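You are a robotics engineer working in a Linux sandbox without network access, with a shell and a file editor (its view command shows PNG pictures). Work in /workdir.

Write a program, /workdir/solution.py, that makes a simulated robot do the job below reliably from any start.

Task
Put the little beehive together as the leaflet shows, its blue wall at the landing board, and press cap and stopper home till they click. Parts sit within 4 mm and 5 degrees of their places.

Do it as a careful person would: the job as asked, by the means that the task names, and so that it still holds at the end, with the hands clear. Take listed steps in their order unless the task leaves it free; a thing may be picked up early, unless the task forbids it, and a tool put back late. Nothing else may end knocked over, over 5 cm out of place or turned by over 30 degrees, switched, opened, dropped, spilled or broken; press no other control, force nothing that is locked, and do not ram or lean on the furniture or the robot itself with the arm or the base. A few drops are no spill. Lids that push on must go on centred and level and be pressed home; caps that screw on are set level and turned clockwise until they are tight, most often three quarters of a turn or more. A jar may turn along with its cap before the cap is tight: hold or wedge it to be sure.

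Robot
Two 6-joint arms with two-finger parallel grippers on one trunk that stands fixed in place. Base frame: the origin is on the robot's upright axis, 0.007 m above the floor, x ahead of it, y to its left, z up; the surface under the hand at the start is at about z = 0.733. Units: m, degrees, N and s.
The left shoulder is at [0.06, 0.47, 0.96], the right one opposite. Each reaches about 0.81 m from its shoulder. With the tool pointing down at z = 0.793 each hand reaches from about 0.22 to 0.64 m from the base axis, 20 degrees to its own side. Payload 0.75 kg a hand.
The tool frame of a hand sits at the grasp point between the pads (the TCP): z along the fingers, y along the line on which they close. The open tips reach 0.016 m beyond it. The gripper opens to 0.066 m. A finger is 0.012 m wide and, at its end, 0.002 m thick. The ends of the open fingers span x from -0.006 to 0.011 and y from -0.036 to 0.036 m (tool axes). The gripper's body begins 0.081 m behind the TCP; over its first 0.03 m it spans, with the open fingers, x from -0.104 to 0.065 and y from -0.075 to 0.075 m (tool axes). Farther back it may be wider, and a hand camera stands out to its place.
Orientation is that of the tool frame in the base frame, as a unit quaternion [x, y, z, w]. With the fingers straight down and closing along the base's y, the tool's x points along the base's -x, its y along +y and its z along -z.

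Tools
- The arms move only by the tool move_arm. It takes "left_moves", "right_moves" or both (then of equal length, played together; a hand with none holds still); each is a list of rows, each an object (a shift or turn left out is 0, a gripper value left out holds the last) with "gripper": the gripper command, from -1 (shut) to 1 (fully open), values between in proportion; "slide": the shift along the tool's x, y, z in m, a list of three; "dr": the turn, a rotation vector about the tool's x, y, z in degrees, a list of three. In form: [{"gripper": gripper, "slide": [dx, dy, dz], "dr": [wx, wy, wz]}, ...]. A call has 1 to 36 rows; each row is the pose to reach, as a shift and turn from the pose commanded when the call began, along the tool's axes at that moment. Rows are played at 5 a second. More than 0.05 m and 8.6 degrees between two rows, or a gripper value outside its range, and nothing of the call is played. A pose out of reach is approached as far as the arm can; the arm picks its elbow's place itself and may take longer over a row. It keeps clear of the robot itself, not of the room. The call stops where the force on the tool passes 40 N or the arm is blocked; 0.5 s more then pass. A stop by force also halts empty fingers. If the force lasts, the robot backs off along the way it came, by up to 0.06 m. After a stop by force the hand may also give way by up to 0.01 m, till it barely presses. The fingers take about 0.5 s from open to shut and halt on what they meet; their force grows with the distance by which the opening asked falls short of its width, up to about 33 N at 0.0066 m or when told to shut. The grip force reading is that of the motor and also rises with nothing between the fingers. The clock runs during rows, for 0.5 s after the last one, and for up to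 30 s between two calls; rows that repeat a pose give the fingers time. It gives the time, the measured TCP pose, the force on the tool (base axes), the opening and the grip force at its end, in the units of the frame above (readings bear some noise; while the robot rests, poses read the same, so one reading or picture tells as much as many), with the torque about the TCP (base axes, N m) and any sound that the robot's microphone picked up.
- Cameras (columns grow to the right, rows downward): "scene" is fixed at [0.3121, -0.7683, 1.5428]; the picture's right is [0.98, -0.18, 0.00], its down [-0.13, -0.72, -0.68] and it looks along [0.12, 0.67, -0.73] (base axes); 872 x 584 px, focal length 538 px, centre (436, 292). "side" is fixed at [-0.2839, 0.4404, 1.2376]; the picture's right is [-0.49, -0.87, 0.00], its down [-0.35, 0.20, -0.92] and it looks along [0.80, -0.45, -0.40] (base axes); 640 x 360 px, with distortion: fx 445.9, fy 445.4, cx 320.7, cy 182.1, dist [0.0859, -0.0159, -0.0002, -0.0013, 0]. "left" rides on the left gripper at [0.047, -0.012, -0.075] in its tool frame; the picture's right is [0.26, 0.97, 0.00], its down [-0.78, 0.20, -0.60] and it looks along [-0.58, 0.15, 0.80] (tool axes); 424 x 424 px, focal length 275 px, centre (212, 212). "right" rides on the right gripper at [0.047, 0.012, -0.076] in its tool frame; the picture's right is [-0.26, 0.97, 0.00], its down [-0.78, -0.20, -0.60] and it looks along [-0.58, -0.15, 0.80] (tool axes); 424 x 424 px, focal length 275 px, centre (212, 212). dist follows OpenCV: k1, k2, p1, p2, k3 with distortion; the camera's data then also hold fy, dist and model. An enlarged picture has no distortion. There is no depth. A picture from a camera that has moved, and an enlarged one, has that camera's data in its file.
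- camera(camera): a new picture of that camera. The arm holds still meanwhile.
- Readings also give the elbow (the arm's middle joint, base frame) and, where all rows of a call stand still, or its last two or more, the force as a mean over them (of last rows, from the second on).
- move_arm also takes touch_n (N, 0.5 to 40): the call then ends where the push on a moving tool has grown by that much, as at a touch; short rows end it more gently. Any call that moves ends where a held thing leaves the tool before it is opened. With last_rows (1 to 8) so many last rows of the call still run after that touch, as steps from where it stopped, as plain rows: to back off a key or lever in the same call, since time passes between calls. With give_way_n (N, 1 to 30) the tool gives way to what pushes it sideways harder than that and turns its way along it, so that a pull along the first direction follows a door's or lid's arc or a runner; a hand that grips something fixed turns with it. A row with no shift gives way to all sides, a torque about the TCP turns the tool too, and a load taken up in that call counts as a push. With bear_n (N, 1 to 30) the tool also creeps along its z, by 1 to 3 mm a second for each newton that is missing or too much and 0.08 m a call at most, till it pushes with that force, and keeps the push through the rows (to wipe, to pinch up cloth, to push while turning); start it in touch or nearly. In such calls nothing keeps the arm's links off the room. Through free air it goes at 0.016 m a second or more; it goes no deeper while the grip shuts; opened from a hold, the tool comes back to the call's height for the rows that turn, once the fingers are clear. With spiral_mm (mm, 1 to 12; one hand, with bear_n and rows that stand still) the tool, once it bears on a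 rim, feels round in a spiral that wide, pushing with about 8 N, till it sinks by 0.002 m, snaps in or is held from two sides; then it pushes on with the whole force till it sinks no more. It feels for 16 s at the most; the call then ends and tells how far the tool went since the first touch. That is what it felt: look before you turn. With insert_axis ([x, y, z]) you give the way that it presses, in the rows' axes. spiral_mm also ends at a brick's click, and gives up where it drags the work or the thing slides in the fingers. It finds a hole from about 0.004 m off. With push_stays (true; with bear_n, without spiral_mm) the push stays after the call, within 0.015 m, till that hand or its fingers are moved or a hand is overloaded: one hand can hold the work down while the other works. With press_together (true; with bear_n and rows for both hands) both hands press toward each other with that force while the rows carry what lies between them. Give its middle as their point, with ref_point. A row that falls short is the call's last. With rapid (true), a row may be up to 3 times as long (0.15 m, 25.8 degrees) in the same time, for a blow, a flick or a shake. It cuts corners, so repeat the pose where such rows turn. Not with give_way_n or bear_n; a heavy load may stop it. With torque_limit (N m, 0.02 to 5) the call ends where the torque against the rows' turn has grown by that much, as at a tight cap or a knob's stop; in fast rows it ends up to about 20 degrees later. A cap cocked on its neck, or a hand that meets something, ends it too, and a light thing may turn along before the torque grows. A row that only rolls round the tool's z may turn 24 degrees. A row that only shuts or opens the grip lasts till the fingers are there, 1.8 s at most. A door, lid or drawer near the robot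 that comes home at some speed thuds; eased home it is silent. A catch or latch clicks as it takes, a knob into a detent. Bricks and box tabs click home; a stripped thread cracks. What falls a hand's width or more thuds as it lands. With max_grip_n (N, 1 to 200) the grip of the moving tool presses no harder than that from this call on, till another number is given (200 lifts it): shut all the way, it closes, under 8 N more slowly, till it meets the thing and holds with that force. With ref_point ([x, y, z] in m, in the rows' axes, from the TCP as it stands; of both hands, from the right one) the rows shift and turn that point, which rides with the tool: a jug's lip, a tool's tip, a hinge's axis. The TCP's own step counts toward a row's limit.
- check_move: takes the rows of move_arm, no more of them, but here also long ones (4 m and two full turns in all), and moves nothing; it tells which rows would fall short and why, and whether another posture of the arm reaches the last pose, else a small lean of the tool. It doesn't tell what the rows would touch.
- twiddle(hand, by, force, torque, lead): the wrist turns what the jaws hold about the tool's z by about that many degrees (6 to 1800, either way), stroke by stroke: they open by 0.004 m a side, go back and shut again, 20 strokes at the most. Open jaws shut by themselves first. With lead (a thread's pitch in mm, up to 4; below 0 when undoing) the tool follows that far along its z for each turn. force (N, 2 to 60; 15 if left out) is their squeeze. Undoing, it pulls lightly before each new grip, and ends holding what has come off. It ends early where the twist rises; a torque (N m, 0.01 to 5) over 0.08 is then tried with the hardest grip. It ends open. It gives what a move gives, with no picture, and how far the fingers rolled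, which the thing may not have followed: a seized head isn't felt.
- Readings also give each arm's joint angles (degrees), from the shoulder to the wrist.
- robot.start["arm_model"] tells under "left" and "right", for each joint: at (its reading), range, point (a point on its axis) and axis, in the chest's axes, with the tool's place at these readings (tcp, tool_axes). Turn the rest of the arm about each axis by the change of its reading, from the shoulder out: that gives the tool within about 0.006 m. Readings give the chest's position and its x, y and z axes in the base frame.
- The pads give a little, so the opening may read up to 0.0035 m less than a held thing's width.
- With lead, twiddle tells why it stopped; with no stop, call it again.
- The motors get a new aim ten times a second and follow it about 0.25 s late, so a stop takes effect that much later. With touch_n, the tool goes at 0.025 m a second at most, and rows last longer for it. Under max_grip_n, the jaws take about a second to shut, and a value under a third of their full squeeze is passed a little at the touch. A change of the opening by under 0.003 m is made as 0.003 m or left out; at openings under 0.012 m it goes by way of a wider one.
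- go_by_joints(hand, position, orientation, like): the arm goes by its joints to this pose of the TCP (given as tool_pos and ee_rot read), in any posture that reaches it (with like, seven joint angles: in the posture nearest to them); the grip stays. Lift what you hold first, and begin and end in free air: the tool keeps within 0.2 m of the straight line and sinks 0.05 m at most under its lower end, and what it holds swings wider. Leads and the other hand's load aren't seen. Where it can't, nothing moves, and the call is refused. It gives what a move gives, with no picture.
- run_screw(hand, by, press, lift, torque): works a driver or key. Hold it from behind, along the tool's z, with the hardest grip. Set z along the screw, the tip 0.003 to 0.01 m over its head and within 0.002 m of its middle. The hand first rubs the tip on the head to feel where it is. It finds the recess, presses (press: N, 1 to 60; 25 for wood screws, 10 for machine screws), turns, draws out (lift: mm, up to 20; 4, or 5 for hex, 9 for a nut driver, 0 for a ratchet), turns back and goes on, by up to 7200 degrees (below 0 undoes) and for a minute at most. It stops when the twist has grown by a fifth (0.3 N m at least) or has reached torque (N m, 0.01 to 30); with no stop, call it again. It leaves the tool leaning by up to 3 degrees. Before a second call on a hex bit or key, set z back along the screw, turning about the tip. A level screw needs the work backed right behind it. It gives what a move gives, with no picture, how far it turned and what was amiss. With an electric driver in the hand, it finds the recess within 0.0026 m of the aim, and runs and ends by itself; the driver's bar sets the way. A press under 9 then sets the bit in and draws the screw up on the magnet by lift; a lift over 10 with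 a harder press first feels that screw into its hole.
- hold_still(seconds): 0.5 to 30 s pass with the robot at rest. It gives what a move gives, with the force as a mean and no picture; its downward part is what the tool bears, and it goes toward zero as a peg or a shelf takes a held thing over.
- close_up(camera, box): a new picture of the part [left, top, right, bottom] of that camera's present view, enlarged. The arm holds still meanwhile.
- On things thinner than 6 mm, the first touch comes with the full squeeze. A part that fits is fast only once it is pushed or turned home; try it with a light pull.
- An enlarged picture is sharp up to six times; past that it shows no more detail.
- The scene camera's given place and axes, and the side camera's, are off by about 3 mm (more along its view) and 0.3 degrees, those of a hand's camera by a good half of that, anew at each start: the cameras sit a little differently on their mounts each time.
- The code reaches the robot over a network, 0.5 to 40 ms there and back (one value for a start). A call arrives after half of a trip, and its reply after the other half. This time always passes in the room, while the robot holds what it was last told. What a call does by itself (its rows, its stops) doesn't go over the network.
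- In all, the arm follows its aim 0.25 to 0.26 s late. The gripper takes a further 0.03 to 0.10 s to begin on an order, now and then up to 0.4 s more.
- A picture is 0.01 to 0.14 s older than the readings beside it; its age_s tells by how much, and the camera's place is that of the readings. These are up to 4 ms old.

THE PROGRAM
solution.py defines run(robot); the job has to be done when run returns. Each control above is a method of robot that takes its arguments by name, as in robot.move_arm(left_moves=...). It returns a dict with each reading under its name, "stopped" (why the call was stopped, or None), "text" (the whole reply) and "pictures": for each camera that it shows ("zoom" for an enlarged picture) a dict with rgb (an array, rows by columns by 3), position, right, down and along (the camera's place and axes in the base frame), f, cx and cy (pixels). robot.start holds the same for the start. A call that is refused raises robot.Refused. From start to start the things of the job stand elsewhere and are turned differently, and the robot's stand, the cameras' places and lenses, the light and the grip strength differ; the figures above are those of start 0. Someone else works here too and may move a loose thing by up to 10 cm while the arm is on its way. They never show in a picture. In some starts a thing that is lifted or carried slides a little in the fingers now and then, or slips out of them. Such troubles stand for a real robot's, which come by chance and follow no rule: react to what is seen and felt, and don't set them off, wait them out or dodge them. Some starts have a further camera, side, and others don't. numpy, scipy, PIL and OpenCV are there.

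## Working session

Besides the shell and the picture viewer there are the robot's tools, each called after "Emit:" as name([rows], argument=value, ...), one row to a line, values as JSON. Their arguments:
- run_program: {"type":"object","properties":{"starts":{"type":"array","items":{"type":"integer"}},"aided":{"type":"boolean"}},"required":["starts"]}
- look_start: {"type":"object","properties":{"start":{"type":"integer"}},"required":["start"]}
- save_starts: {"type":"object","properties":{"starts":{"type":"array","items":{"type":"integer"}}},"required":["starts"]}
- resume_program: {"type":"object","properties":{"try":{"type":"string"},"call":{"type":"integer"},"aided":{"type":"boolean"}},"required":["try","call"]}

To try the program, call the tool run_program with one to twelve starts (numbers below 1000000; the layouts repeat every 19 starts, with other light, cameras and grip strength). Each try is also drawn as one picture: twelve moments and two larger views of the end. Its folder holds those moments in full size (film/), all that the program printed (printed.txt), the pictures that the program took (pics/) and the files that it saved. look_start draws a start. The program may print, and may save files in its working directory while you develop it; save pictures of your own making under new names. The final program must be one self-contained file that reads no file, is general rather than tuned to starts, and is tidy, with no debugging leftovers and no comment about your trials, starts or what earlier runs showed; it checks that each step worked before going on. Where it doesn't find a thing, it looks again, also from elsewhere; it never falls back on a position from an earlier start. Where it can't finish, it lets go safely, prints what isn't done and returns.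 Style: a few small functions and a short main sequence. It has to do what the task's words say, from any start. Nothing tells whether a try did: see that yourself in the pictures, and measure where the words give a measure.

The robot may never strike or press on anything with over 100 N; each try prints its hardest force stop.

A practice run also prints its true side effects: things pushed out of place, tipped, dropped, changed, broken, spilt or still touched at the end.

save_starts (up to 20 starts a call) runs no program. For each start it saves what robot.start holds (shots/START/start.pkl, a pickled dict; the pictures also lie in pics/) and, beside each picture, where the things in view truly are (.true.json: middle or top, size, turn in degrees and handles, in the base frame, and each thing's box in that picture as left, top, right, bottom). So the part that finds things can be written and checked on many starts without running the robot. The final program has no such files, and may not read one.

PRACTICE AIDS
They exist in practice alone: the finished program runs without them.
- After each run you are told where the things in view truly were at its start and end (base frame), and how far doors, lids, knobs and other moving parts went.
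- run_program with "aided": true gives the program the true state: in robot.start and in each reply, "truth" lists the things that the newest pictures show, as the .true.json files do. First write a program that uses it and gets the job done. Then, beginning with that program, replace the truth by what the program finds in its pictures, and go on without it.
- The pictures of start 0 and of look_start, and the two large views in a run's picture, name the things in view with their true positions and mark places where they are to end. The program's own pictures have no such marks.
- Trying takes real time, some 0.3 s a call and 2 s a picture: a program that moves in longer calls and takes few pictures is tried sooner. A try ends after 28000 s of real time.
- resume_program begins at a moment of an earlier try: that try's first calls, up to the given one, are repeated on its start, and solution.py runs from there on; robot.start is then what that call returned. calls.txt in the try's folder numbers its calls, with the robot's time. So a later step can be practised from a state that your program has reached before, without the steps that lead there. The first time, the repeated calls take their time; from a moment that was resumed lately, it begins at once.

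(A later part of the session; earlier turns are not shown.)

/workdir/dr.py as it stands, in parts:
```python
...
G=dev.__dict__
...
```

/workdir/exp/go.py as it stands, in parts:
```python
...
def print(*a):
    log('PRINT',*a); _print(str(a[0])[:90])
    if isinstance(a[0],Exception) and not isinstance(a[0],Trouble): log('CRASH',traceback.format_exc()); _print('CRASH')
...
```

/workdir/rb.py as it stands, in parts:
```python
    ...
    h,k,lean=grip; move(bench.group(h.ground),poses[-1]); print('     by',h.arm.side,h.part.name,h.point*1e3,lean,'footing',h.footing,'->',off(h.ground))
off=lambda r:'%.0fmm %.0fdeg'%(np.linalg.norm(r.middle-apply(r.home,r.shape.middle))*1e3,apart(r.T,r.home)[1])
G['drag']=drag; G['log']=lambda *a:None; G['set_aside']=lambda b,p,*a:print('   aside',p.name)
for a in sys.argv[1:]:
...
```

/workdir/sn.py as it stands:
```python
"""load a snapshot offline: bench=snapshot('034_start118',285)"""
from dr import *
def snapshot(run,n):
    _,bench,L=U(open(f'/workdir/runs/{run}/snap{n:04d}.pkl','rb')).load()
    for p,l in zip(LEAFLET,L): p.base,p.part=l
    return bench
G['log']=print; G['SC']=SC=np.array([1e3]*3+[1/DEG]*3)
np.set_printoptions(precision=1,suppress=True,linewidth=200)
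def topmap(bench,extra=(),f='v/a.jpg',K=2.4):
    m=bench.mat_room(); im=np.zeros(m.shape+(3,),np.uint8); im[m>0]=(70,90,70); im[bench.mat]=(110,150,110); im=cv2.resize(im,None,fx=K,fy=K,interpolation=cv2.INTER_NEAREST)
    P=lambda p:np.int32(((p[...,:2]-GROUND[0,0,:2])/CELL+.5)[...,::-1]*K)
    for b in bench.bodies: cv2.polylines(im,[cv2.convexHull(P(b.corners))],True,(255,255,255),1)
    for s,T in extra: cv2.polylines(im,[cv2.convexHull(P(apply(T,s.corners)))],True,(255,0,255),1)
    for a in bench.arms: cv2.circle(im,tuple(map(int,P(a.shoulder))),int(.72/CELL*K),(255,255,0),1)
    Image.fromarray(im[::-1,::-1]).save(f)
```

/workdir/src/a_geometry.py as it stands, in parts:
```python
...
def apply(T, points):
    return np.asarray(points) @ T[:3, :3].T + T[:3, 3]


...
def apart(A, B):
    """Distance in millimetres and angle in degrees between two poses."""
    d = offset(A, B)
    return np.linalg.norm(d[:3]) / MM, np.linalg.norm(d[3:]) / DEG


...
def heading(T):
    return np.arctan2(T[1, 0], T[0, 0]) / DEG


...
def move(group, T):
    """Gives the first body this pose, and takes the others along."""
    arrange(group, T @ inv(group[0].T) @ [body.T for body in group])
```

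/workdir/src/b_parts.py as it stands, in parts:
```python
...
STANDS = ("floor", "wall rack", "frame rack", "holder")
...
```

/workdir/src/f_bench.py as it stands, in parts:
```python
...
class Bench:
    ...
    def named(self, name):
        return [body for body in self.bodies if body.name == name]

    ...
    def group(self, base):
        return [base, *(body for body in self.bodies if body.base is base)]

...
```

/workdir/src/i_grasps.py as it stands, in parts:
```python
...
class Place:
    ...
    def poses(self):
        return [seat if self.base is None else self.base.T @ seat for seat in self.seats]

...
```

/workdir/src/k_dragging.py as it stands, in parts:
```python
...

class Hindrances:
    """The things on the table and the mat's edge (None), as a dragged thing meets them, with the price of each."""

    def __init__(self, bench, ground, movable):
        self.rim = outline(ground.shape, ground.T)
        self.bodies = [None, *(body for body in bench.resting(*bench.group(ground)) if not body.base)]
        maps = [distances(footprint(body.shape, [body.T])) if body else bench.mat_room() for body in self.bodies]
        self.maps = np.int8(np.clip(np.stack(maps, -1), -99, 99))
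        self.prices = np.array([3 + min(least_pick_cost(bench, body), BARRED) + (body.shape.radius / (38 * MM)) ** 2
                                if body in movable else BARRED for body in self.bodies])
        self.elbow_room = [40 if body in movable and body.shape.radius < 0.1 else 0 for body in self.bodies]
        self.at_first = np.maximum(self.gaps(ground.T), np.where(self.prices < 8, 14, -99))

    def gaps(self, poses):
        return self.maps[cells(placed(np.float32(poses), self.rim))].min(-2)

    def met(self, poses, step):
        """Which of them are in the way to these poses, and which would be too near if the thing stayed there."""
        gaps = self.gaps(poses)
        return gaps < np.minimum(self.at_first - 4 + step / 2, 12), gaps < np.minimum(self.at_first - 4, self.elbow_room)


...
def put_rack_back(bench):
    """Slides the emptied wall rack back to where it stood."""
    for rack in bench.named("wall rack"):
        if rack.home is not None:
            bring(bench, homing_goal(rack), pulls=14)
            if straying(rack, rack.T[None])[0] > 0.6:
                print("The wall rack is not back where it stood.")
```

```bash
cd /workdir && cat src/d_kinematics.py src/e_arm.py
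```

```text
# ---------------------------------------------------------------- kinematics

UPPER_ARM, FOREARM, HAND_LENGTH, CRANK = 0.3059, 0.3, 0.1998, 11.31 * DEG
LIMITS = np.array([[-175, -104, 11.31, -175, -105, -175], [175, 70, 178, 175, 126, 175]]) * DEG
STIFFNESS = np.array([75, 265, 230, 45, 50, 15])  # N m per radian


def about(axis, angles):
    """A stack of rotations about one axis."""
    i, j = {"y": (2, 0), "z": (0, 1)}[axis]
    R = np.broadcast_to(np.eye(3), np.shape(angles) + (3, 3)).copy()
    R[..., i, i] = R[..., j, j] = np.cos(angles)
    R[..., j, i] = np.sin(angles)
    R[..., i, j] = -R[..., j, i]
    return R


def forward(shoulder, q):
    """Tool poses, elbows and wrists for a stack of joint angles."""
    q = np.moveaxis(np.asarray(q), -1, 0)
    waist = about("z", q[0])
    elbow = shoulder + UPPER_ARM * (waist @ about("y", q[1] + CRANK))[..., 2]
    forearm = waist @ about("y", q[1] + q[2])
    wrist = elbow + FOREARM * forearm[..., 2]
    T = np.broadcast_to(np.eye(4), q.shape[1:] + (4, 4)).copy()
    T[..., :3, :3] = forearm @ about("z", q[3]) @ about("y", q[4]) @ about("z", q[5])
    T[..., :3, 3] = wrist + HAND_LENGTH * T[..., :3, 2]
    return T, elbow, wrist


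def backward(shoulder, T):
    """Joint angles, elbow up, for a stack of tool poses; an elbow at its limit means out of reach."""
    w = T[..., :3, 3] - HAND_LENGTH * T[..., :3, 2] - shoulder
    span = (w * w).sum(-1)
    bend = np.arccos(np.clip((span - UPPER_ARM ** 2 - FOREARM ** 2) / (2 * UPPER_ARM * FOREARM), -1, 1))
    q0 = np.arctan2(w[..., 1], w[..., 0])
    q1 = (np.arctan2(np.hypot(w[..., 0], w[..., 1]), w[..., 2]) - CRANK
          - np.arctan2(FOREARM * np.sin(bend), UPPER_ARM + FOREARM * np.cos(bend)))
    R = np.swapaxes(about("z", q0) @ about("y", q1 + bend + CRANK), -1, -2) @ T[..., :3, :3]
    return np.stack([q0, q1, bend + CRANK, np.arctan2(R[..., 1, 2], R[..., 0, 2]),
                     np.arccos(np.clip(R[..., 2, 2], -1, 1)), np.arctan2(R[..., 2, 1], -R[..., 2, 0])], -1)


def jacobian(shoulder, q):
    T = forward(shoulder, np.vstack([q, q + 1e-5 * np.eye(6)]))[0]
    return np.array([offset(T[0], moved) for moved in T[1:]]).T / 1e-5


def strain(q):
    """How awkward postures are; infinite for those that the arm cannot or should not take."""
    d = q / DEG
    allowed = (((q > LIMITS[0] + 3 * DEG) & (q < LIMITS[1] - 3 * DEG)).all(-1) & (d[..., 1] > -20) & (d[..., 2] > 29)
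               & (d[..., 2] < 162) & (d[..., 4] > 15) & (np.abs(d[..., 3]) < 135) & (np.abs(d[..., 0]) < 110))
    cost = ((np.maximum(55 - d[..., 2], 0) / 20) ** 2 + (np.maximum(35 - d[..., 4], 0) / 15) ** 2
            + (np.maximum(d[..., 1] - 60, 0) / 6) ** 2 + (np.maximum(d[..., 4] - 112, 0) / 8) ** 2
            + (np.maximum(np.abs(d[..., 5]) - 155, 0) / 12) ** 2 + (d[..., 3] / 200) ** 2 + (d[..., 5] / 400) ** 2)
    return np.where(allowed, cost, np.inf)


def shoulder_torque(shoulder, q, weight):
    """What the shoulder bears (N m) at these postures with a weight in the hand."""
    T, elbow, wrist = forward(shoulder, q)
    return np.linalg.norm((np.stack([elbow, wrist, T[..., :3, 3]], -2) - shoulder)[..., :2], axis=-1) @ [10, 8, 4 + weight]


def burden(shoulder, q, weight):
    """How hard it is to raise the arm from these postures with a weight in the hand."""
    return np.interp(shoulder_torque(shoulder, q, weight), (11.3, 11.8, 12.05, 13), (0, 1.5, 10, 40)) * (weight > 2)


# ---------------------------------------------------------------- the robot's own shape (millimetres)

def finger_tip(sign, half_gap, paint):
    sections = ((16.5, (-1.9, 8.0), (0, 1.3)), (-27.5, (-17.6, 16.8), (4.3, 21.1)))
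    return Solid([(x, sign * (half_gap + y), z) for z, xs, ys in sections for x in xs for y in ys], paint)


def finger_root(sign, half_gap):
    sections = ((-27, (-18, 17), (4, 21.5)), (-45, (-24, 28), (5, 25)), (-72, (-20, 22), (5, 25)))
    return Solid([(x, sign * (half_gap + y), z) for z, xs, ys in sections for x in xs for y in ys], "robot")


OPEN_FINGERS = Shape([part for s in (-1, 1) for part in (finger_tip(s, 33, "black"), finger_root(s, 33))])
FINGERS = {s: Shape([finger_tip(s, 0, "robot"), finger_root(s, 0)]) for s in (-1, 1)}
PALM = Shape([box(18, 76, (-100, -73), "robot"), box((-38, 22), 40, (-225, -100), "robot"),
              box((18, 65), 22, (-95, -70), "robot"), box((-114, -38), 25, (-135, -90), "robot")])
LINK = Shape([box(30, 30, (-30, 330), "robot")])
PINCH, LENS = np.array([3.0, 0.0, 15.0]), np.array([47.0, 0.0, -75.0])
FINGER_BALLS = np.array([(x, y, z, r) for z, r, y, xs in (
    (15, 1.5, 0.9, (-0.5, 6.5)), (10, 2, 2.4, (-2, 7)), (4, 3, 4.1, (-3.5, 2, 7.5)), (-3, 4, 6, (-5, 1.5, 8)),
    (-11, 6, 8.2, (-6, 1, 8)), (-21, 8, 11, (-8, 8)), (-33, 11, 13.5, (-10, 10)), (-47, 13, 15, (-14, 0, 16)),
    (-64, 14, 15, (-9, 9))) for x in xs])
PALM_BALLS = np.array([(0, y, -87, 24) for y in range(-63, 64, 21)] + [
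    (32, 0, -86, 22), (52, -11, -82, 18), (52, 11, -82, 18), (-10, 0, -120, 42), (-8, 0, -160, 48), (0, 0, -200, 52),
    (-55, 0, -118, 24), (-82, -8, -114, 27), (-82, 8, -114, 27), (-97, -8, -108, 26), (-97, 8, -108, 26)])


def hand_balls(gap):
    """Balls (x, y, z, radius) that cover the hand, in the tool frame, for one finger gap or for each of many."""
    finger = FINGER_BALLS + np.multiply.outer(gap, [[0, 0.5, 0, 0]])
    palm = np.broadcast_to(PALM_BALLS, np.shape(gap) + PALM_BALLS.shape)
    return np.concatenate([finger, finger * [1, -1, 1, 1], palm], -2) * MM


def placed(T, balls):
    """Balls carried to each of a stack of poses."""
    centres = balls[..., :3] @ np.swapaxes(T[..., :3, :3], -1, -2) + T[..., None, :3, 3]
    return np.concatenate([centres, np.broadcast_to(balls[..., 3:], centres.shape[:-1] + (1,))], -1)


def arm_balls(shoulder, q, hand):
    """Balls that cover the whole arm, for a stack of postures."""
    T, elbow, wrist = forward(shoulder, q)
    share = np.linspace(0, 0.85, 6)[:, None]
    links = np.concatenate([elbow[:, None] + share * (end - elbow)[:, None] for end in (wrist, shoulder)], 1)
    return np.concatenate([placed(T, hand), np.concatenate([links, np.full_like(links[..., :1], 0.045)], -1)], 1)


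def room(balls, bodies, enough=0.05):
    """For each set of balls, the least distance to the bodies."""
    flat = balls.reshape(-1, 4).T.copy()
    least = np.full(flat.shape[1], enough)
    for body in bodies:
        shape = body.shape
        local = body.T[:3, :3].T @ (flat[:3] - body.middle[:, None])
        near = np.nonzero((np.abs(local) - (shape.high - shape.middle)[:, None]).max(0) < flat[3] + enough)[0]
        local, radius, best = local.take(near, 1), flat[3, near], least[near]
        for middle, half in shape.blocks if len(near) else ():
            d = np.abs(local - (middle - shape.middle)[:, None]) - half[:, None]
            best = np.minimum(best, np.sqrt((np.maximum(d, 0) ** 2).sum(0)) + np.minimum(d.max(0), 0) - radius)
        least[near] = best
    return least.reshape(balls.shape[:-1]).min(-1)


def room_between(a, b):
    """The least distance between sets of balls."""
    p, q = a[..., :3], b[..., :3]
    square = (p * p).sum(-1)[..., :, None] + (q * q).sum(-1)[..., None, :] - 2 * p @ np.swapaxes(q, -1, -2)
    return (np.sqrt(np.abs(square)) - a[..., :, None, 3] - b[..., None, :, 3]).min((-1, -2))
# ---------------------------------------------------------------- one arm

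class Friction:
    """A joint rests anywhere in a band about its command; this keeps track of the bands' middles and half widths."""

    HALF = np.array([0.1, 0.8, 0.3, 0.2, 0.2, 0.2]) * DEG
    DRIFT = np.array([[0.08, 0.2, 0.25, 0.15, 0.2, 0.1], [0.01, 0.07, 0.04, 0.02, 0.02, 0.02]]).T * DEG

    def __init__(self):
        self.bands = np.c_[np.zeros(6), self.HALF]
        self.covariance = np.eye(2) * np.c_[np.full(6, DEG), self.HALF / 2][:, None] ** 2

    def lag(self, sense, torque):
        """How far the joints trail their commands, when they turn forward (1), back (-1) or are to rest (0).

        The shoulder's band sinks and widens with the torque on it.
        """
        sag = 0.157 * (torque - 4) - 0.069 * (torque - 7) * sense[1]
        return self.bands[:, 0] - sense * self.bands[:, 1] + np.eye(6)[1] * sag * DEG

    def learn(self, sense, miss, went):
        self.covariance += np.eye(2) * self.DRIFT[:, None] ** 2 * (0.02 + np.abs(went[:5]).max() / (30 * DEG))
        stuck = sense * went < 0.06 * DEG
        miss = np.clip(miss, -1.5 * DEG, 1.5 * DEG) - stuck * sense * self.HALF / 8
        for j in np.nonzero(sense)[0]:
            row = np.array([1, -sense[j]])
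            gain = self.covariance[j] @ row / (row @ self.covariance[j] @ row + (0.08 * DEG) ** 2)
            self.bands[j] += gain * miss[j]
            self.covariance[j] -= np.outer(gain, row @ self.covariance[j]) * (not stuck[j])
        self.bands[:, 1] = np.clip(self.bands[:, 1], 0, 2.5 * self.HALF)


def last_command(poses, text):
    """Where the command has got to on its way through some poses, by what the robot tells of a row that fell short."""
    if not (short := re.search(r"\(row (\d+):.*?short by ([\d.]+) m and ([\d.]+) degrees", text)):
        return poses[-1]
    goal, before, missing = poses[int(short[1])], poses[int(short[1]) - 1], np.array([float(short[2]) / MM, float(short[3])])
    return min(line(goal, before, 0.5, 0.1), key=lambda T: np.abs(missing - apart(T, goal)).sum())


class Arm:
    """Moves one hand to true poses, allowing for joint friction and for the errors of the readings."""

    LOCAL = np.r_[[0.6 * MM] * 3, [0.2 * DEG] * 3] ** 2
    PRIOR = np.r_[np.array([0.5, 0.8, 0.8, 1.5, 1.5, 1.2, 0.4, 0.4, 0.4, 0.4, 0.7, 0.3, 0.3, 0.3, 0.15, 0.15]) * DEG,
                  [8 * MM] * 3, [0.6 * MM] * 3] ** 2

    def __init__(self, robot, side):
        start = robot.start
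        self.robot, self.side = robot, side
        self.origin = start["chest position"] + np.array(start["arm_model"][side]["point"][1]) @ start["chest axes"]
        self.errors, self.covariance = np.zeros(28), np.diag(np.r_[self.LOCAL, self.PRIOR])
        self.friction, self.short = Friction(), np.zeros(6)  # by how much the joints last fell short while in touch
        self.held = self.hold = self.grasp = None  # the part in the hand, and the tool's pose in that part's frame now and at first
        self.clicked = self.thudded = self.shut = False
        self.note(start)
        self.aim = self.read
        view = View(start["pictures"][side])
        fit([view], [Body("fingers", OPEN_FINGERS, self.read)], [Play([view], spread(2, 0.2))], limits=(18, 9, 4), spacing=3)
        self.view, self.mount = view, inv(self.read) @ view.T

    @property
    def shoulder(self):
        return self.origin + self.errors[22:25]

    @property
    def load(self):
        return HEFT.get(self.held.name, 0) if self.held else 0

    @property
    def lens(self):
        self.view.T = self.T @ self.mount
        return self.view

    def note(self, reply):
        self.read = pose(reply[self.side + "_tool_pos"], Rotation.from_quat(reply[self.side + "_ee_rot"]).as_matrix())
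        self.q = backward(self.origin, self.read)
        self.gap = reply[self.side + "_finger_gap"] / MM
        self.force = np.array(reply[self.side + "_wrist_force"])
        self.T, self.moved = nudged(self.read, self.effects(self.q) @ self.errors), True
        if self.held:
            self.held.T = self.T @ inv(self.hold)

    def listen(self, reply):
        self.clicked |= "snap" in reply["text"] or "click" in reply["text"]
        self.thudded |= "thud" in reply["text"]

    def effects(self, q):
        """How each kind of error moves the tool: a local one, joint zeros and gains, base and tool."""
        T, J = forward(self.shoulder, q)[0], jacobian(self.shoulder, q)
        lean = np.vstack([np.cross(np.eye(3), T[:3, 3] - self.shoulder).T, np.eye(3)])
        tool = np.kron(np.eye(2), T[:3, :3])
        return np.hstack([np.eye(6), J, J * (q - [0, 0.5, 1.2, 0, 1.2, 0]), lean[:, :2], tool[:, 3:5],
                          np.eye(6)[:, :3], tool[:, :3]])

    def play(self, riders):
        """The play of the hand's pose, for the views and bodies that ride on it."""
        self.covariance[:6, :6] += np.diag(self.LOCAL) / 2
        A = self.effects(self.q)
        return Play(riders, np.linalg.cholesky(A @ self.covariance @ A.T), self.T[:3, 3])

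    def learn(self, play):
        """Takes in where the pictures have put that play."""
        A, before = self.effects(self.q), play.basis @ play.basis.T
        gain = self.covariance @ A.T @ inv(before)
        self.errors += gain @ (offset(self.read, nudged(self.T, play.basis @ play.amount)) - A @ self.errors)
        self.covariance -= gain @ (before - play.doubt) @ gain.T
        self.T, self.moved = nudged(self.read, A @ self.errors), False

    def joints_for(self, T):
        """The joint readings at which the hand truly has this pose."""
        q = backward(self.shoulder, T)
        for _ in range(2):
            q = backward(self.origin, nudged(T, -self.effects(q) @ self.errors))
        return q

    def send(self, aims, gap=None):
        """Plays commanded poses and sets the finger gap near their end."""
        for done in range(0, len(aims), 36):
            chunk = np.array(aims[done:done + 36])
            rows = [{"slide": D[:3, 3].tolist(), "dr": (rotvec(D[:3, :3]) / DEG).tolist()} for D in inv(self.aim) @ chunk]
            if gap is not None and done + 36 >= len(aims):
                rows[-3:][0]["gripper"] = float(np.clip(gap / 33 - 1, -1, 1))
                self.shut = gap == 0
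            reply = self.robot.move_arm(**{self.side + "_moves": rows})
            self.note(reply)
            self.listen(reply)
            self.aim = self.read if reply["stopped"] else last_command([self.aim, *chunk], reply["text"])
            if reply["stopped"] or np.greater(apart(self.aim, chunk[-1]), (8, 2)).any():
                raise Trouble(reply["stopped"] or f"the {self.side} hand falls short")

    def follow(self, postures, gap=None, free=True):
        """Goes through joint postures, each joint led by the lag that its friction causes."""
        before, mark, sense, aims, ordered = self.q, self.q, np.zeros(6), [self.aim], backward(self.origin, self.aim)
        for q in postures:
            moves = np.abs(q - mark) > 0.01 * DEG
            sense, mark = np.where(moves, np.sign(q - mark), sense), np.where(moves, q, mark)
            lag = self.friction.lag(sense, shoulder_torque(self.origin, q, self.load))
            last, ordered = ordered, np.clip(q - lag, LIMITS[0] + DEG, LIMITS[1])
            rows = int(abs(np.log(ordered[2] / last[2])) / 0.08) + 1  # a stretched elbow that bends fast reads as a blow
            for T in forward(self.origin, np.linspace(last, ordered, rows + 1)[1:])[0]:
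                aims += line(aims[-1], T, 48, 8.3)
        if apart(*aims[-2:])[0] < 2:  # the motors pass over so small a step unless the hand rolls as well
            aims.insert(-1, aims[-1] @ turn("z", -0.55 * (sense[5] or 1)))
        self.send(aims[1:], gap)
        keep = np.exp(-np.abs(self.q - before).max() / (40 * DEG))
        self.errors[:6] *= keep
        self.covariance[:6] *= keep
        self.covariance[:, :6] *= keep
        self.covariance[:6, :6] += np.diag(self.LOCAL) * (1 - keep ** 2)
        self.short = np.clip(postures[-1] - self.q, -DEG, DEG) * (not free)
        if free and np.linalg.norm(self.force) > 20 and apart(self.read, forward(self.origin, postures[-1])[0])[0] > 20:
            raise Trouble(f"the {self.side} hand has met something")
        if free:
            self.friction.learn(sense, self.q - ordered - lag, self.q - before)

    def glide(self, T, step=15, gap=None, free=True):
        """Moves in a straight line, by so many millimetres a row."""
        self.follow([self.joints_for(P) for P in line(self.T, T, step, 5)], gap, free)

    def lever(self, q):
        """How the finger tips move with each joint."""
        J = jacobian(self.shoulder, q)
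        return J[:3] + np.cross(J[3:].T, forward(self.shoulder, q)[0][:3, :3] @ PINCH * MM).T

    def haul(self, tools, forces, lead=0, step=6):
        """Goes through tool poses with the joints led so far that the finger tips push with these forces, and eases off.

        Gives by how much the joints still fell short.
        """
        stretches = zip([self.T, *tools], tools, np.broadcast_to(forces, (len(tools), 3)))
        rows = [(self.joints_for(T), force) for a, b, force in stretches for T in line(a, b, step, 3)]
        rows += rows[-1:] * max(5 - len(rows), 1)
        self.follow([q + min((k + 1) / 4, 1) * (lead + force @ self.lever(q) / STIFFNESS) for k, (q, force) in enumerate(rows)], free=False)
        log('   hauled', rows[-1][1], 'read', self.force, 'gap', self.gap, 'short', offset(self.T, tools[-1]) * SC)
        short = rows[-1][0] - self.q
        self.ease()
        return short

    def ease(self):
        """Stops pressing on what the hand touches."""
        self.follow([self.q], free=False)

    def settle(self, T, points, slack, tries=12, free=True):
        """Creeps up on a pose till these points of the tool frame lie within the slack (mm, base axes)."""
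        slack, goal, friction, least = np.broadcast_to(slack, 3) * MM, apply(T, points), copy.deepcopy(self.friction), np.inf
        for attempt in range(tries + 1):
            now = apply(self.T, points)
            miss, least = (goal - now) / slack, min(least, np.abs(goal - now).max())
            if free and np.abs(goal - now).max() > least + 5 * MM:
                self.friction = friction
                raise Trouble(f"the {self.side} hand has met something")
            if np.linalg.norm(miss, axis=1).max() < 1 + 0.08 * attempt or attempt == tries:
                break
            J = jacobian(self.shoulder, self.q)
            rows = np.vstack([(J[:3] + np.cross(J[3:].T, p - self.T[:3, 3]).T) / slack[:, None] for p in now])
            rows = np.vstack([rows / np.sqrt(len(now)), J[3:] / (0.6 * DEG)])
            want = np.r_[miss.ravel() / np.sqrt(len(now)), offset(self.T, T)[3:] / (0.6 * DEG)]
            self.follow([self.q + self.short + self.fewest_joints(rows, want)], free=free)
        return np.linalg.norm(miss, axis=1).max()

    def fewest_joints(self, rows, want):
        """The joint step that best meets rows @ step = want, given that each joint that moves scatters."""
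        best, scatter = (np.inf, None), (rows ** 2).sum(0) * (0.05 * DEG) ** 2
        for used in map(np.array, list(itertools.product((False, True), repeat=6))[1:]):
            A, step = rows[:, used], np.zeros(6)
            step[used] = np.linalg.solve(A.T @ A + np.eye(used.sum()) / (6 * DEG) ** 2, A.T @ want)
            cost = ((rows @ step - want) ** 2).sum() + scatter[used].sum()
            best = min(best, (cost, step), key=first)
        return best[1]

    def grip(self, gap):
        self.send([self.aim] * 2, gap)

    def bodies(self):
        """The arm as solids that hide things from the cameras."""
        _, elbow, wrist = forward(self.shoulder, self.q)
        waist = about("z", self.q[0])
        return [*(Body("finger", FINGERS[s], self.T @ shift(y=s * self.gap / 2)) for s in (-1, 1)),
                Body("palm", PALM, self.T),
                Body("forearm", LINK, pose(elbow, waist @ about("y", self.q[1] + self.q[2]))),
                Body("upper arm", LINK, pose(self.shoulder, waist @ about("y", self.q[1] + CRANK)))]

    def balls(self, postures=None, gap=None):
        """Balls that cover the arm and its load."""
        hand = hand_balls(self.gap if gap is None else gap)
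        if self.held:
            hand = np.vstack([hand, placed(inv(self.hold), self.held.shape.balls)])
        return arm_balls(self.shoulder, backward(self.shoulder, self.T[None]) if postures is None else postures, hand)
```

```bash
cd /workdir && export OMP_NUM_THREADS=1 OPENBLAS_NUM_THREADS=1 && cat > /tmp/e.py <<'E'
from sn import *
import glob
ims=[]
for run,ns in (('069_start185',(None,755,1774)),('069_start201',(None,810,1895))):
    row=[]
    for n in ns:
        if n is None: n=int(sorted(glob.glob(f'runs/{run}/snap*.pkl'))[1][-8:-4])
        b=snapshot(run,n); r=b.named('wall rack')[0]
        print(run,n,r.middle*1e3,heading(r.T), None if r.home is None else apply(r.home,r.shape.middle)*1e3,[a.shoulder*1e3 for a in b.arms])
        topmap(b,[(r.shape,r.home)] if r.home is not None else [],'v/t.jpg',K=1.6); row.append(np.array(Image.open('v/t.jpg')))
    ims.append(np.hstack(row))
Image.fromarray(np.vstack(ims)).save('v/a.jpg'); print(np.vstack(ims).shape)
E
PYTHONPATH=$PYTHONPATH:/workdir python3 /tmp/e.py
```

```text
069_start185 102 [716.  143.4 747.1] -88.89567780115506 [716.7 143.3 747.1] [array([ 60.7, 480.9, 960.9]), array([  59.5, -469.3,  961.7])]
069_start185 755 [711.2  26.9 747.4] -52.87523781223015 [716.7 143.3 747.1] [array([ 60.8, 478.7, 960.4]), array([  60.1, -469.3,  958.5])]
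069_start185 1774 [712.   27.6 746.7] -53.038956863693706 [716.7 143.3 747.1] [array([ 59.7, 476.6, 960.4]), array([  59.7, -469.5,  958.1])]
069_start201 405 [653.3 -14.5 749. ] -113.06464390940157 [743.7 134.3 747.8] [array([ 58.4, 472.6, 954.9]), array([  43.1, -461.3,  953.9])]
069_start201 810 [637.7 -76.1 748. ] -116.78613267175272 [743.7 134.3 747.8] [array([ 59.3, 472.4, 955.6]), array([  42.3, -462.2,  953.4])]
069_start201 1895 [690.1  46.  747.9] -147.09098948279626 [743.7 134.3 747.8] [array([ 59.7, 471.5, 954.3]), array([  42.2, -462.4,  953.4])]
(960, 2400, 3)
```

View /workdir/v/a.jpg

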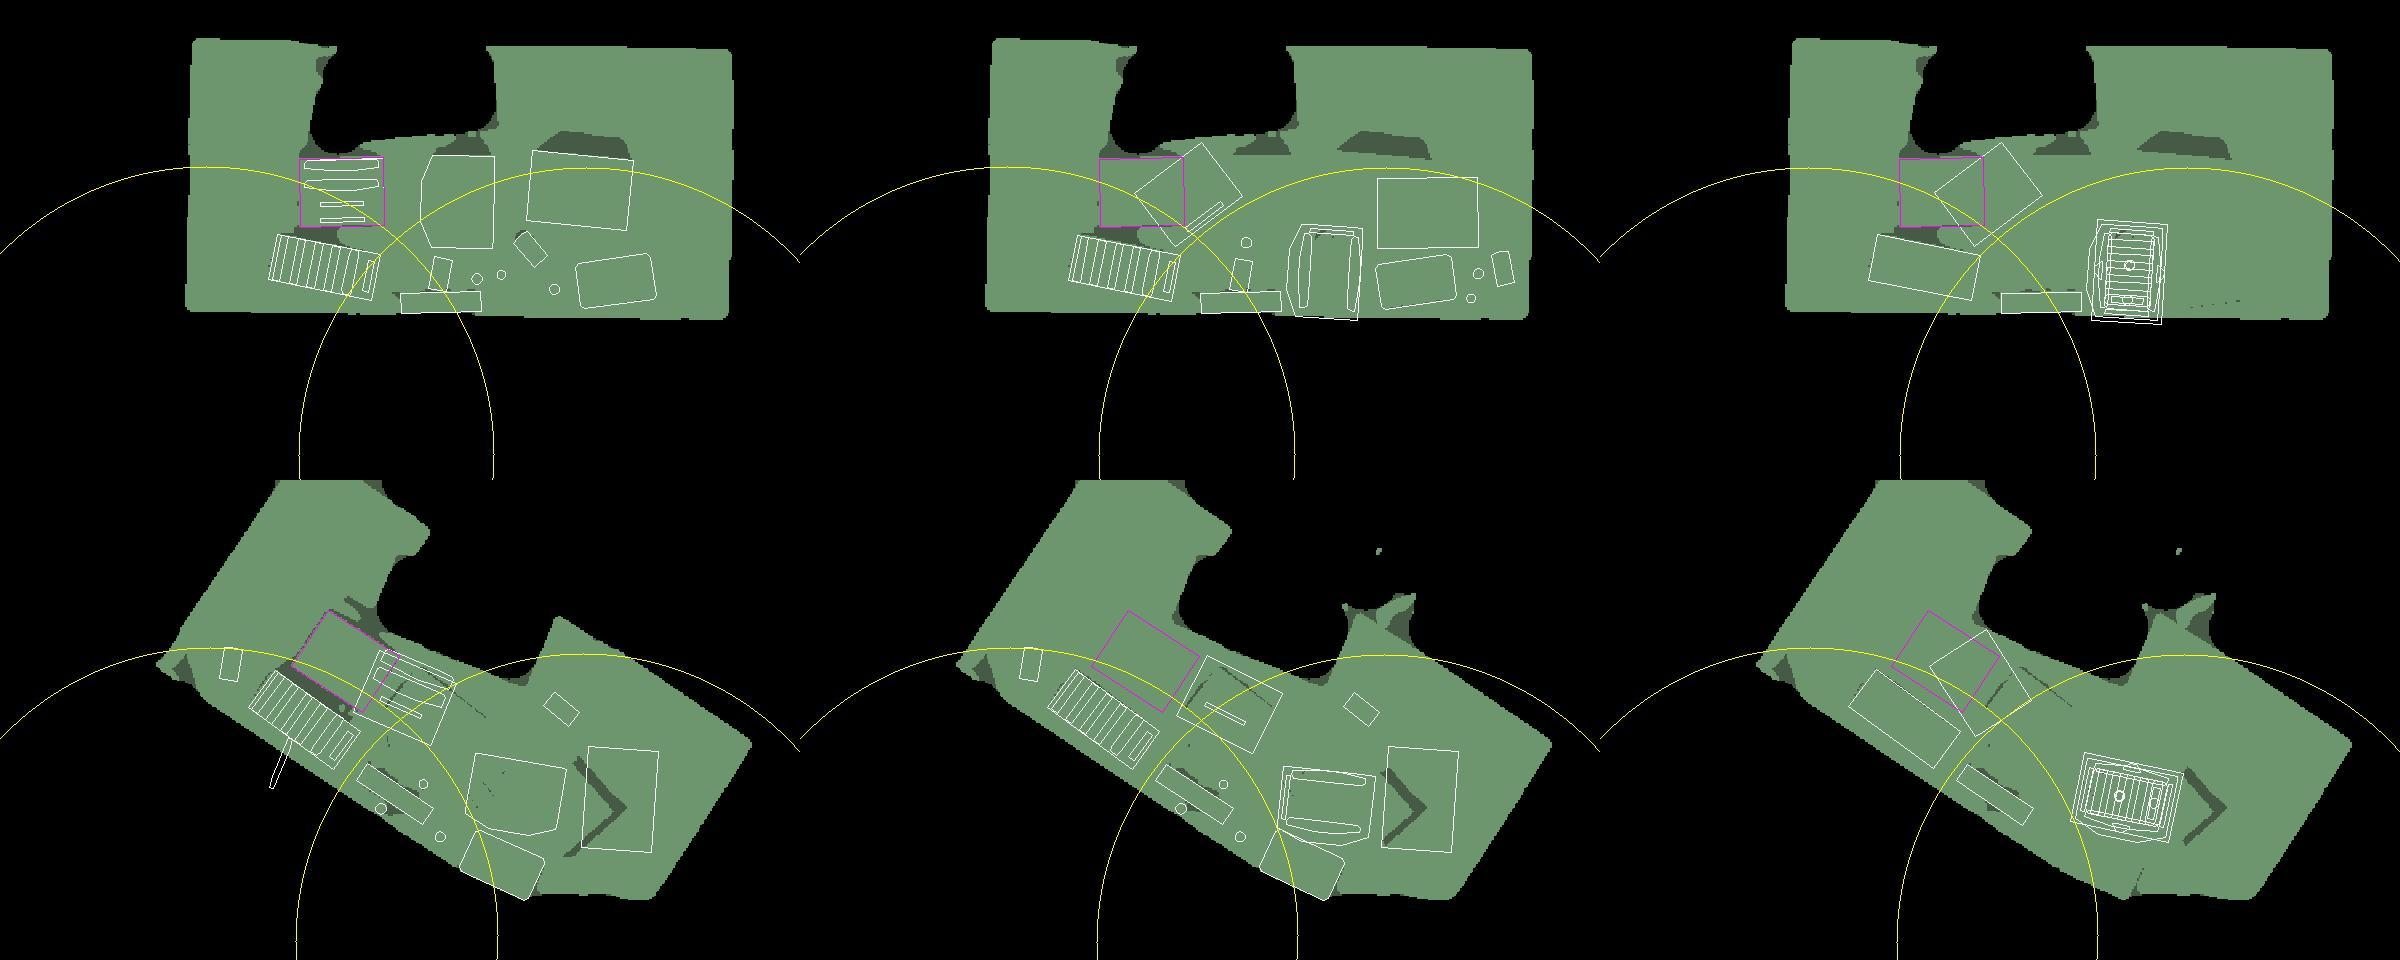

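```bash
cd /workdir && ls runs/069_start185/pics | head -5; ls runs/069_start185 | grep -v snap; grep -n "drag plan\|DRAGGED\|stage\|hauled" runs/069_start201/printed.txt | tail -60 | cut -c1-220
```

```text
000_left.json
000_left.png
000_right.json
000_right.png
000_scene.json
calls.txt
film
film.png
follow.pkl
log.txt
look0003.pkl
look0027.pkl
look0050.pkl
look0060.pkl
look0068.pkl
look0075.pkl
look0077.pkl
look0084.pkl
look0089.pkl
look0102.pkl
look0107.pkl
look0112.pkl
look0122.pkl
look0126.pkl
look0130.pkl
look0134.pkl
look0138.pkl
look0142.pkl
look0148.pkl
look0151.pkl
look0152.pkl
look0157.pkl
look0162.pkl
look0169.pkl
look0174.pkl
look0182.pkl
look0184.pkl
look0189.pkl
look0194.pkl
look0201.pkl
look0206.pkl
look0214.pkl
look0215.pkl
look0220.pkl
look0225.pkl
look0232.pkl
look0237.pkl
look0245.pkl
look0246.pkl
look0251.pkl
look0256.pkl
look0263.pkl
look0267.pkl
look0275.pkl
look0280.pkl
look0285.pkl
look0293.pkl
look0296.pkl
look0302.pkl
look0305.pkl
look0311.pkl
look0314.pkl
look0320.pkl
look0323.pkl
look0329.pkl
look0332.pkl
look0338.pkl
look0341.pkl
look0347.pkl
look0350.pkl
look0356.pkl
look0359.pkl
look0364.pkl
look0369.pkl
look0377.pkl
look0380.pkl
look0386.pkl
look0389.pkl
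look0391.pkl
look0396.pkl
look0401.pkl
look0412.pkl
look0417.pkl
look0425.pkl
look0432.pkl
look0437.pkl
look0447.pkl
look0449.pkl
look0455.pkl
look0457.pkl
look0463.pkl
look0465.pkl
look0469.pkl
look0473.pkl
look0482.pkl
look0484.pkl
look0490.pkl
look0493.pkl
look0498.pkl
look0504.pkl
look0507.pkl
look0509.pkl
look0513.pkl
look0517.pkl
look0526.pkl
look0528.pkl
look0536.pkl
look0541.pkl
look0553.pkl
look0558.pkl
look0567.pkl
look0572.pkl
look0578.pkl
look0581.pkl
look0583.pkl
look0588.pkl
look0592.pkl
look0604.pkl
look0606.pkl
look0613.pkl
look0616.pkl
look0625.pkl
look0628.pkl
look0635.pkl
look0642.pkl
look0647.pkl
look0658.pkl
look0663.pkl
look0671.pkl
look0676.pkl
look0682.pkl
look0685.pkl
look0687.pkl
look0692.pkl
look0696.pkl
look0705.pkl
look0707.pkl
look0713.pkl
look0717.pkl
look0728.pkl
look0733.pkl
look0741.pkl
look0746.pkl
look0752.pkl
look0755.pkl
look0762.pkl
look0766.pkl
look0773.pkl
look0776.pkl
look0784.pkl
look0789.pkl
look0801.pkl
look0806.pkl
look0815.pkl
look0820.pkl
look0826.pkl
look0829.pkl
look0831.pkl
look0836.pkl
look0841.pkl
look0848.pkl
look0857.pkl
look0862.pkl
look0875.pkl
look0880.pkl
look0892.pkl
look0897.pkl
look0903.pkl
look0908.pkl
look0914.pkl
look0917.pkl
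look0918.pkl
look0922.pkl
look0926.pkl
look0934.pkl
look0941.pkl
look0946.pkl
look0959.pkl
look0964.pkl
look0975.pkl
look0980.pkl
look0985.pkl
look0990.pkl
look0998.pkl
look1003.pkl
look1009.pkl
look1012.pkl
look1014.pkl
look1021.pkl
look1026.pkl
look1032.pkl
look1036.pkl
look1043.pkl
look1048.pkl
look1060.pkl
look1067.pkl
look1072.pkl
look1081.pkl
look1086.pkl
look1092.pkl
look1098.pkl
look1101.pkl
look1104.pkl
look1108.pkl
look1113.pkl
look1118.pkl
look1125.pkl
look1128.pkl
look1135.pkl
look1140.pkl
look1151.pkl
look1156.pkl
look1161.pkl
look1166.pkl
look1172.pkl
look1175.pkl
look1177.pkl
look1184.pkl
look1189.pkl
look1196.pkl
look1199.pkl
look1207.pkl
look1212.pkl
look1223.pkl
look1229.pkl
look1234.pkl
look1242.pkl
look1247.pkl
look1253.pkl
look1256.pkl
look1257.pkl
look1259.pkl
look1266.pkl
look1271.pkl
look1278.pkl
look1281.pkl
look1289.pkl
look1294.pkl
look1305.pkl
look1311.pkl
look1316.pkl
look1322.pkl
look1327.pkl
look1333.pkl
look1336.pkl
look1337.pkl
look1344.pkl
look1349.pkl
look1356.pkl
look1359.pkl
look1367.pkl
look1371.pkl
look1384.pkl
look1391.pkl
look1396.pkl
look1406.pkl
look1411.pkl
look1420.pkl
look1426.pkl
look1429.pkl
look1431.pkl
look1438.pkl
look1443.pkl
look1450.pkl
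look1453.pkl
look1461.pkl
look1466.pkl
look1477.pkl
look1483.pkl
look1488.pkl
look1501.pkl
look1506.pkl
look1512.pkl
look1515.pkl
look1517.pkl
look1522.pkl
look1527.pkl
look1535.pkl
look1541.pkl
look1544.pkl
look1548.pkl
look1553.pkl
look1559.pkl
look1562.pkl
look1564.pkl
look1568.pkl
look1573.pkl
look1579.pkl
look1584.pkl
look1589.pkl
look1596.pkl
look1601.pkl
look1607.pkl
look1610.pkl
look1612.pkl
look1617.pkl
look1622.pkl
look1629.pkl
look1634.pkl
look1639.pkl
look1647.pkl
look1652.pkl
look1659.pkl
look1662.pkl
look1664.pkl
look1669.pkl
look1674.pkl
look1681.pkl
look1686.pkl
look1691.pkl
look1697.pkl
look1702.pkl
look1716.pkl
look1719.pkl
look1721.pkl
look1726.pkl
look1731.pkl
look1740.pkl
look1746.pkl
look1752.pkl
look1755.pkl
look1759.pkl
look1764.pkl
look1770.pkl
look1773.pkl
pics
printed.txt
solution.py
```

View /workdir/runs/069_start185/film.png

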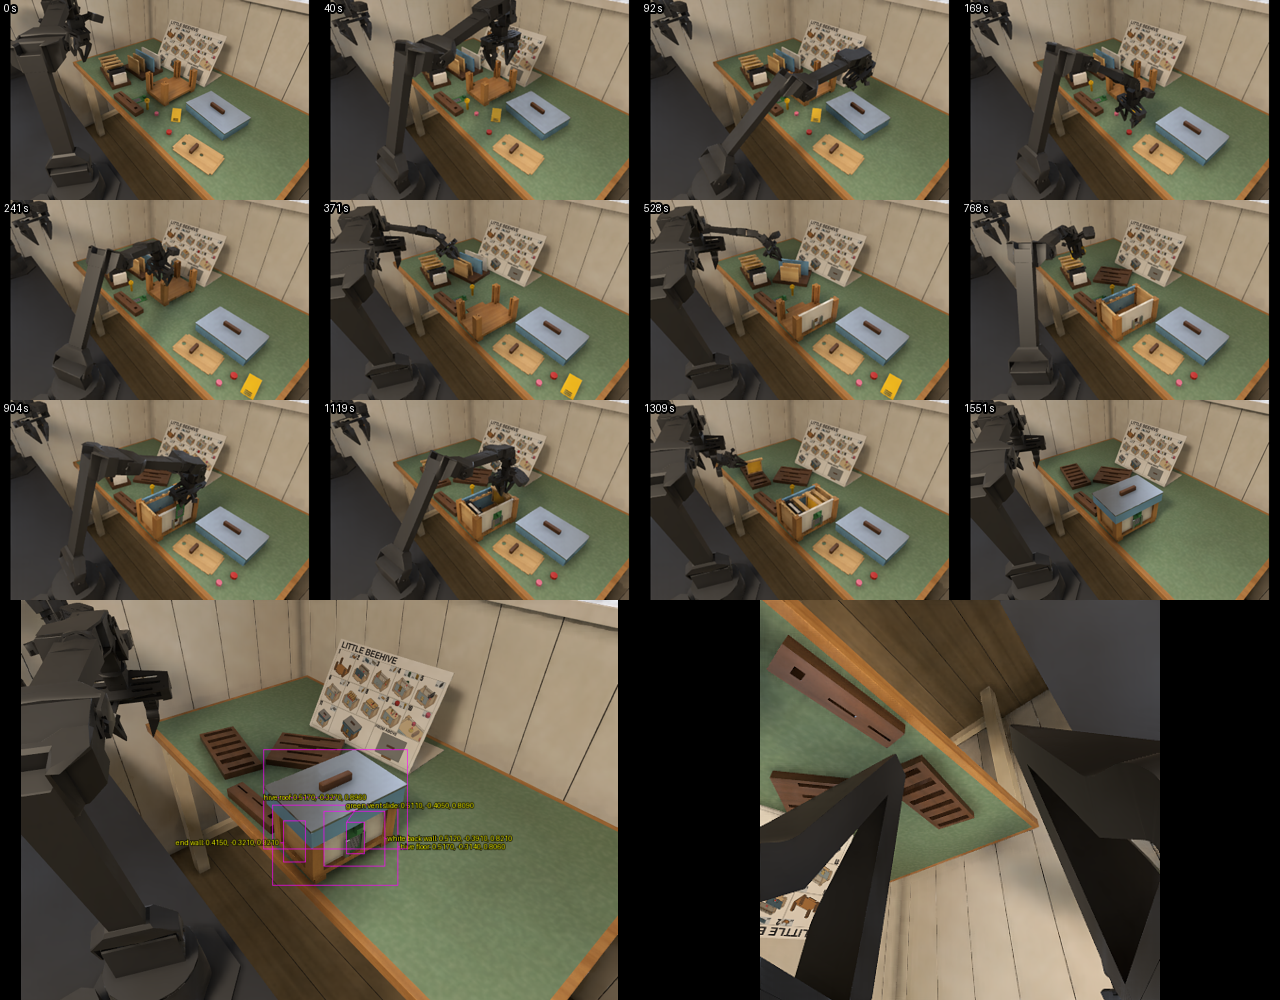

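```bash
cd /workdir && export OMP_NUM_THREADS=1 OPENBLAS_NUM_THREADS=1 && cat > /tmp/e.py <<'E'
from sn import *
def drag(bench,grip,poses):
    h,k,lean=grip; move(bench.group(h.ground),poses[-1]); print('     by',h.arm.side,h.part.name,h.point*1e3,lean,'footing',h.footing,'->',off(h.ground))
off=lambda r:'%.0fmm %.0fdeg'%(np.linalg.norm(r.middle-apply(r.home,r.shape.middle))*1e3,apart(r.T,r.home)[1])
G['drag']=drag; G['log']=lambda *a:None; G['set_aside']=lambda b,p,*a:print('   aside',p.name)
H=G['Hindrances']; init=H.__init__
for bonus in ((0,0),(0,12),(6,20),(40,40)):
  def i2(self,*a):
    init(self,*a)
    self.maps=np.int8(np.clip(self.maps+np.array([bonus[0] if b is None else bonus[1]*(b.name in ('frame rack','holder')) for b in self.bodies]),-99,99)); self.at_first=np.maximum(self.gaps(a[1].T), np.where(self.prices < 8, 14, -99))
  H.__init__=i2
  run,n=sys.argv[1].split(':'); b=snapshot(run,int(n)); r=b.named('wall rack')[0]
  print(run,bonus,off(r))
  b.bodies=[x for x in b.bodies if x.name in STANDS]; put_rack_back(b)
E
(PYTHONPATH=$PYTHONPATH:/workdir timeout 550 python3 /tmp/e.py 069_start185:755 > /tmp/o1 2>&1 &  PYTHONPATH=$PYTHONPATH:/workdir timeout 550 python3 /tmp/e.py 069_start201:810 > /tmp/o2 2>&1; wait); cat /tmp/o1 /tmp/o2
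```

```text
069_start185 (0, 0) 116mm 36deg
The wall rack is not back where it stood.
069_start185 (0, 12) 116mm 36deg
The wall rack is not back where it stood.
069_start185 (6, 20) 116mm 36deg
The wall rack is not back where it stood.
069_start185 (40, 40) 116mm 36deg
The wall rack is not back where it stood.
069_start201 (0, 0) 236mm 6deg
     by left wall rack [-30.  -88.2  25. ] 0 footing 0.09 -> 127mm 26deg
     by left wall rack [118. -19.   8.] 0 footing 0.09 -> 62mm 26deg
The wall rack is not back where it stood.
069_start201 (0, 12) 236mm 6deg
     by left wall rack [-30.  -88.2  25. ] 0 footing 0.09 -> 121mm 29deg
     by right wall rack [118. -19.   8.] 0 footing 0.09 -> 94mm 30deg
The wall rack is not back where it stood.
069_start201 (6, 20) 236mm 6deg
     by left wall rack [-30.  -88.2  25. ] 0 footing 0.09 -> 162mm 17deg
     by right wall rack [118.  37.   8.] 0 footing 0.09 -> 98mm 11deg
     by left wall rack [118. -75.   8.] 0 footing 0.09 -> 29mm 16deg
069_start201 (40, 40) 236mm 6deg
     by left wall rack [-30.  -88.2  25. ] 0 footing 0.09 -> 104mm 29deg
     by left wall rack [118. -19.   8.] 0 footing 0.09 -> 17mm 32deg
     by left wall rack [ 30.  -88.2  25. ] 0 footing 0.09 -> 38mm 18deg
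```

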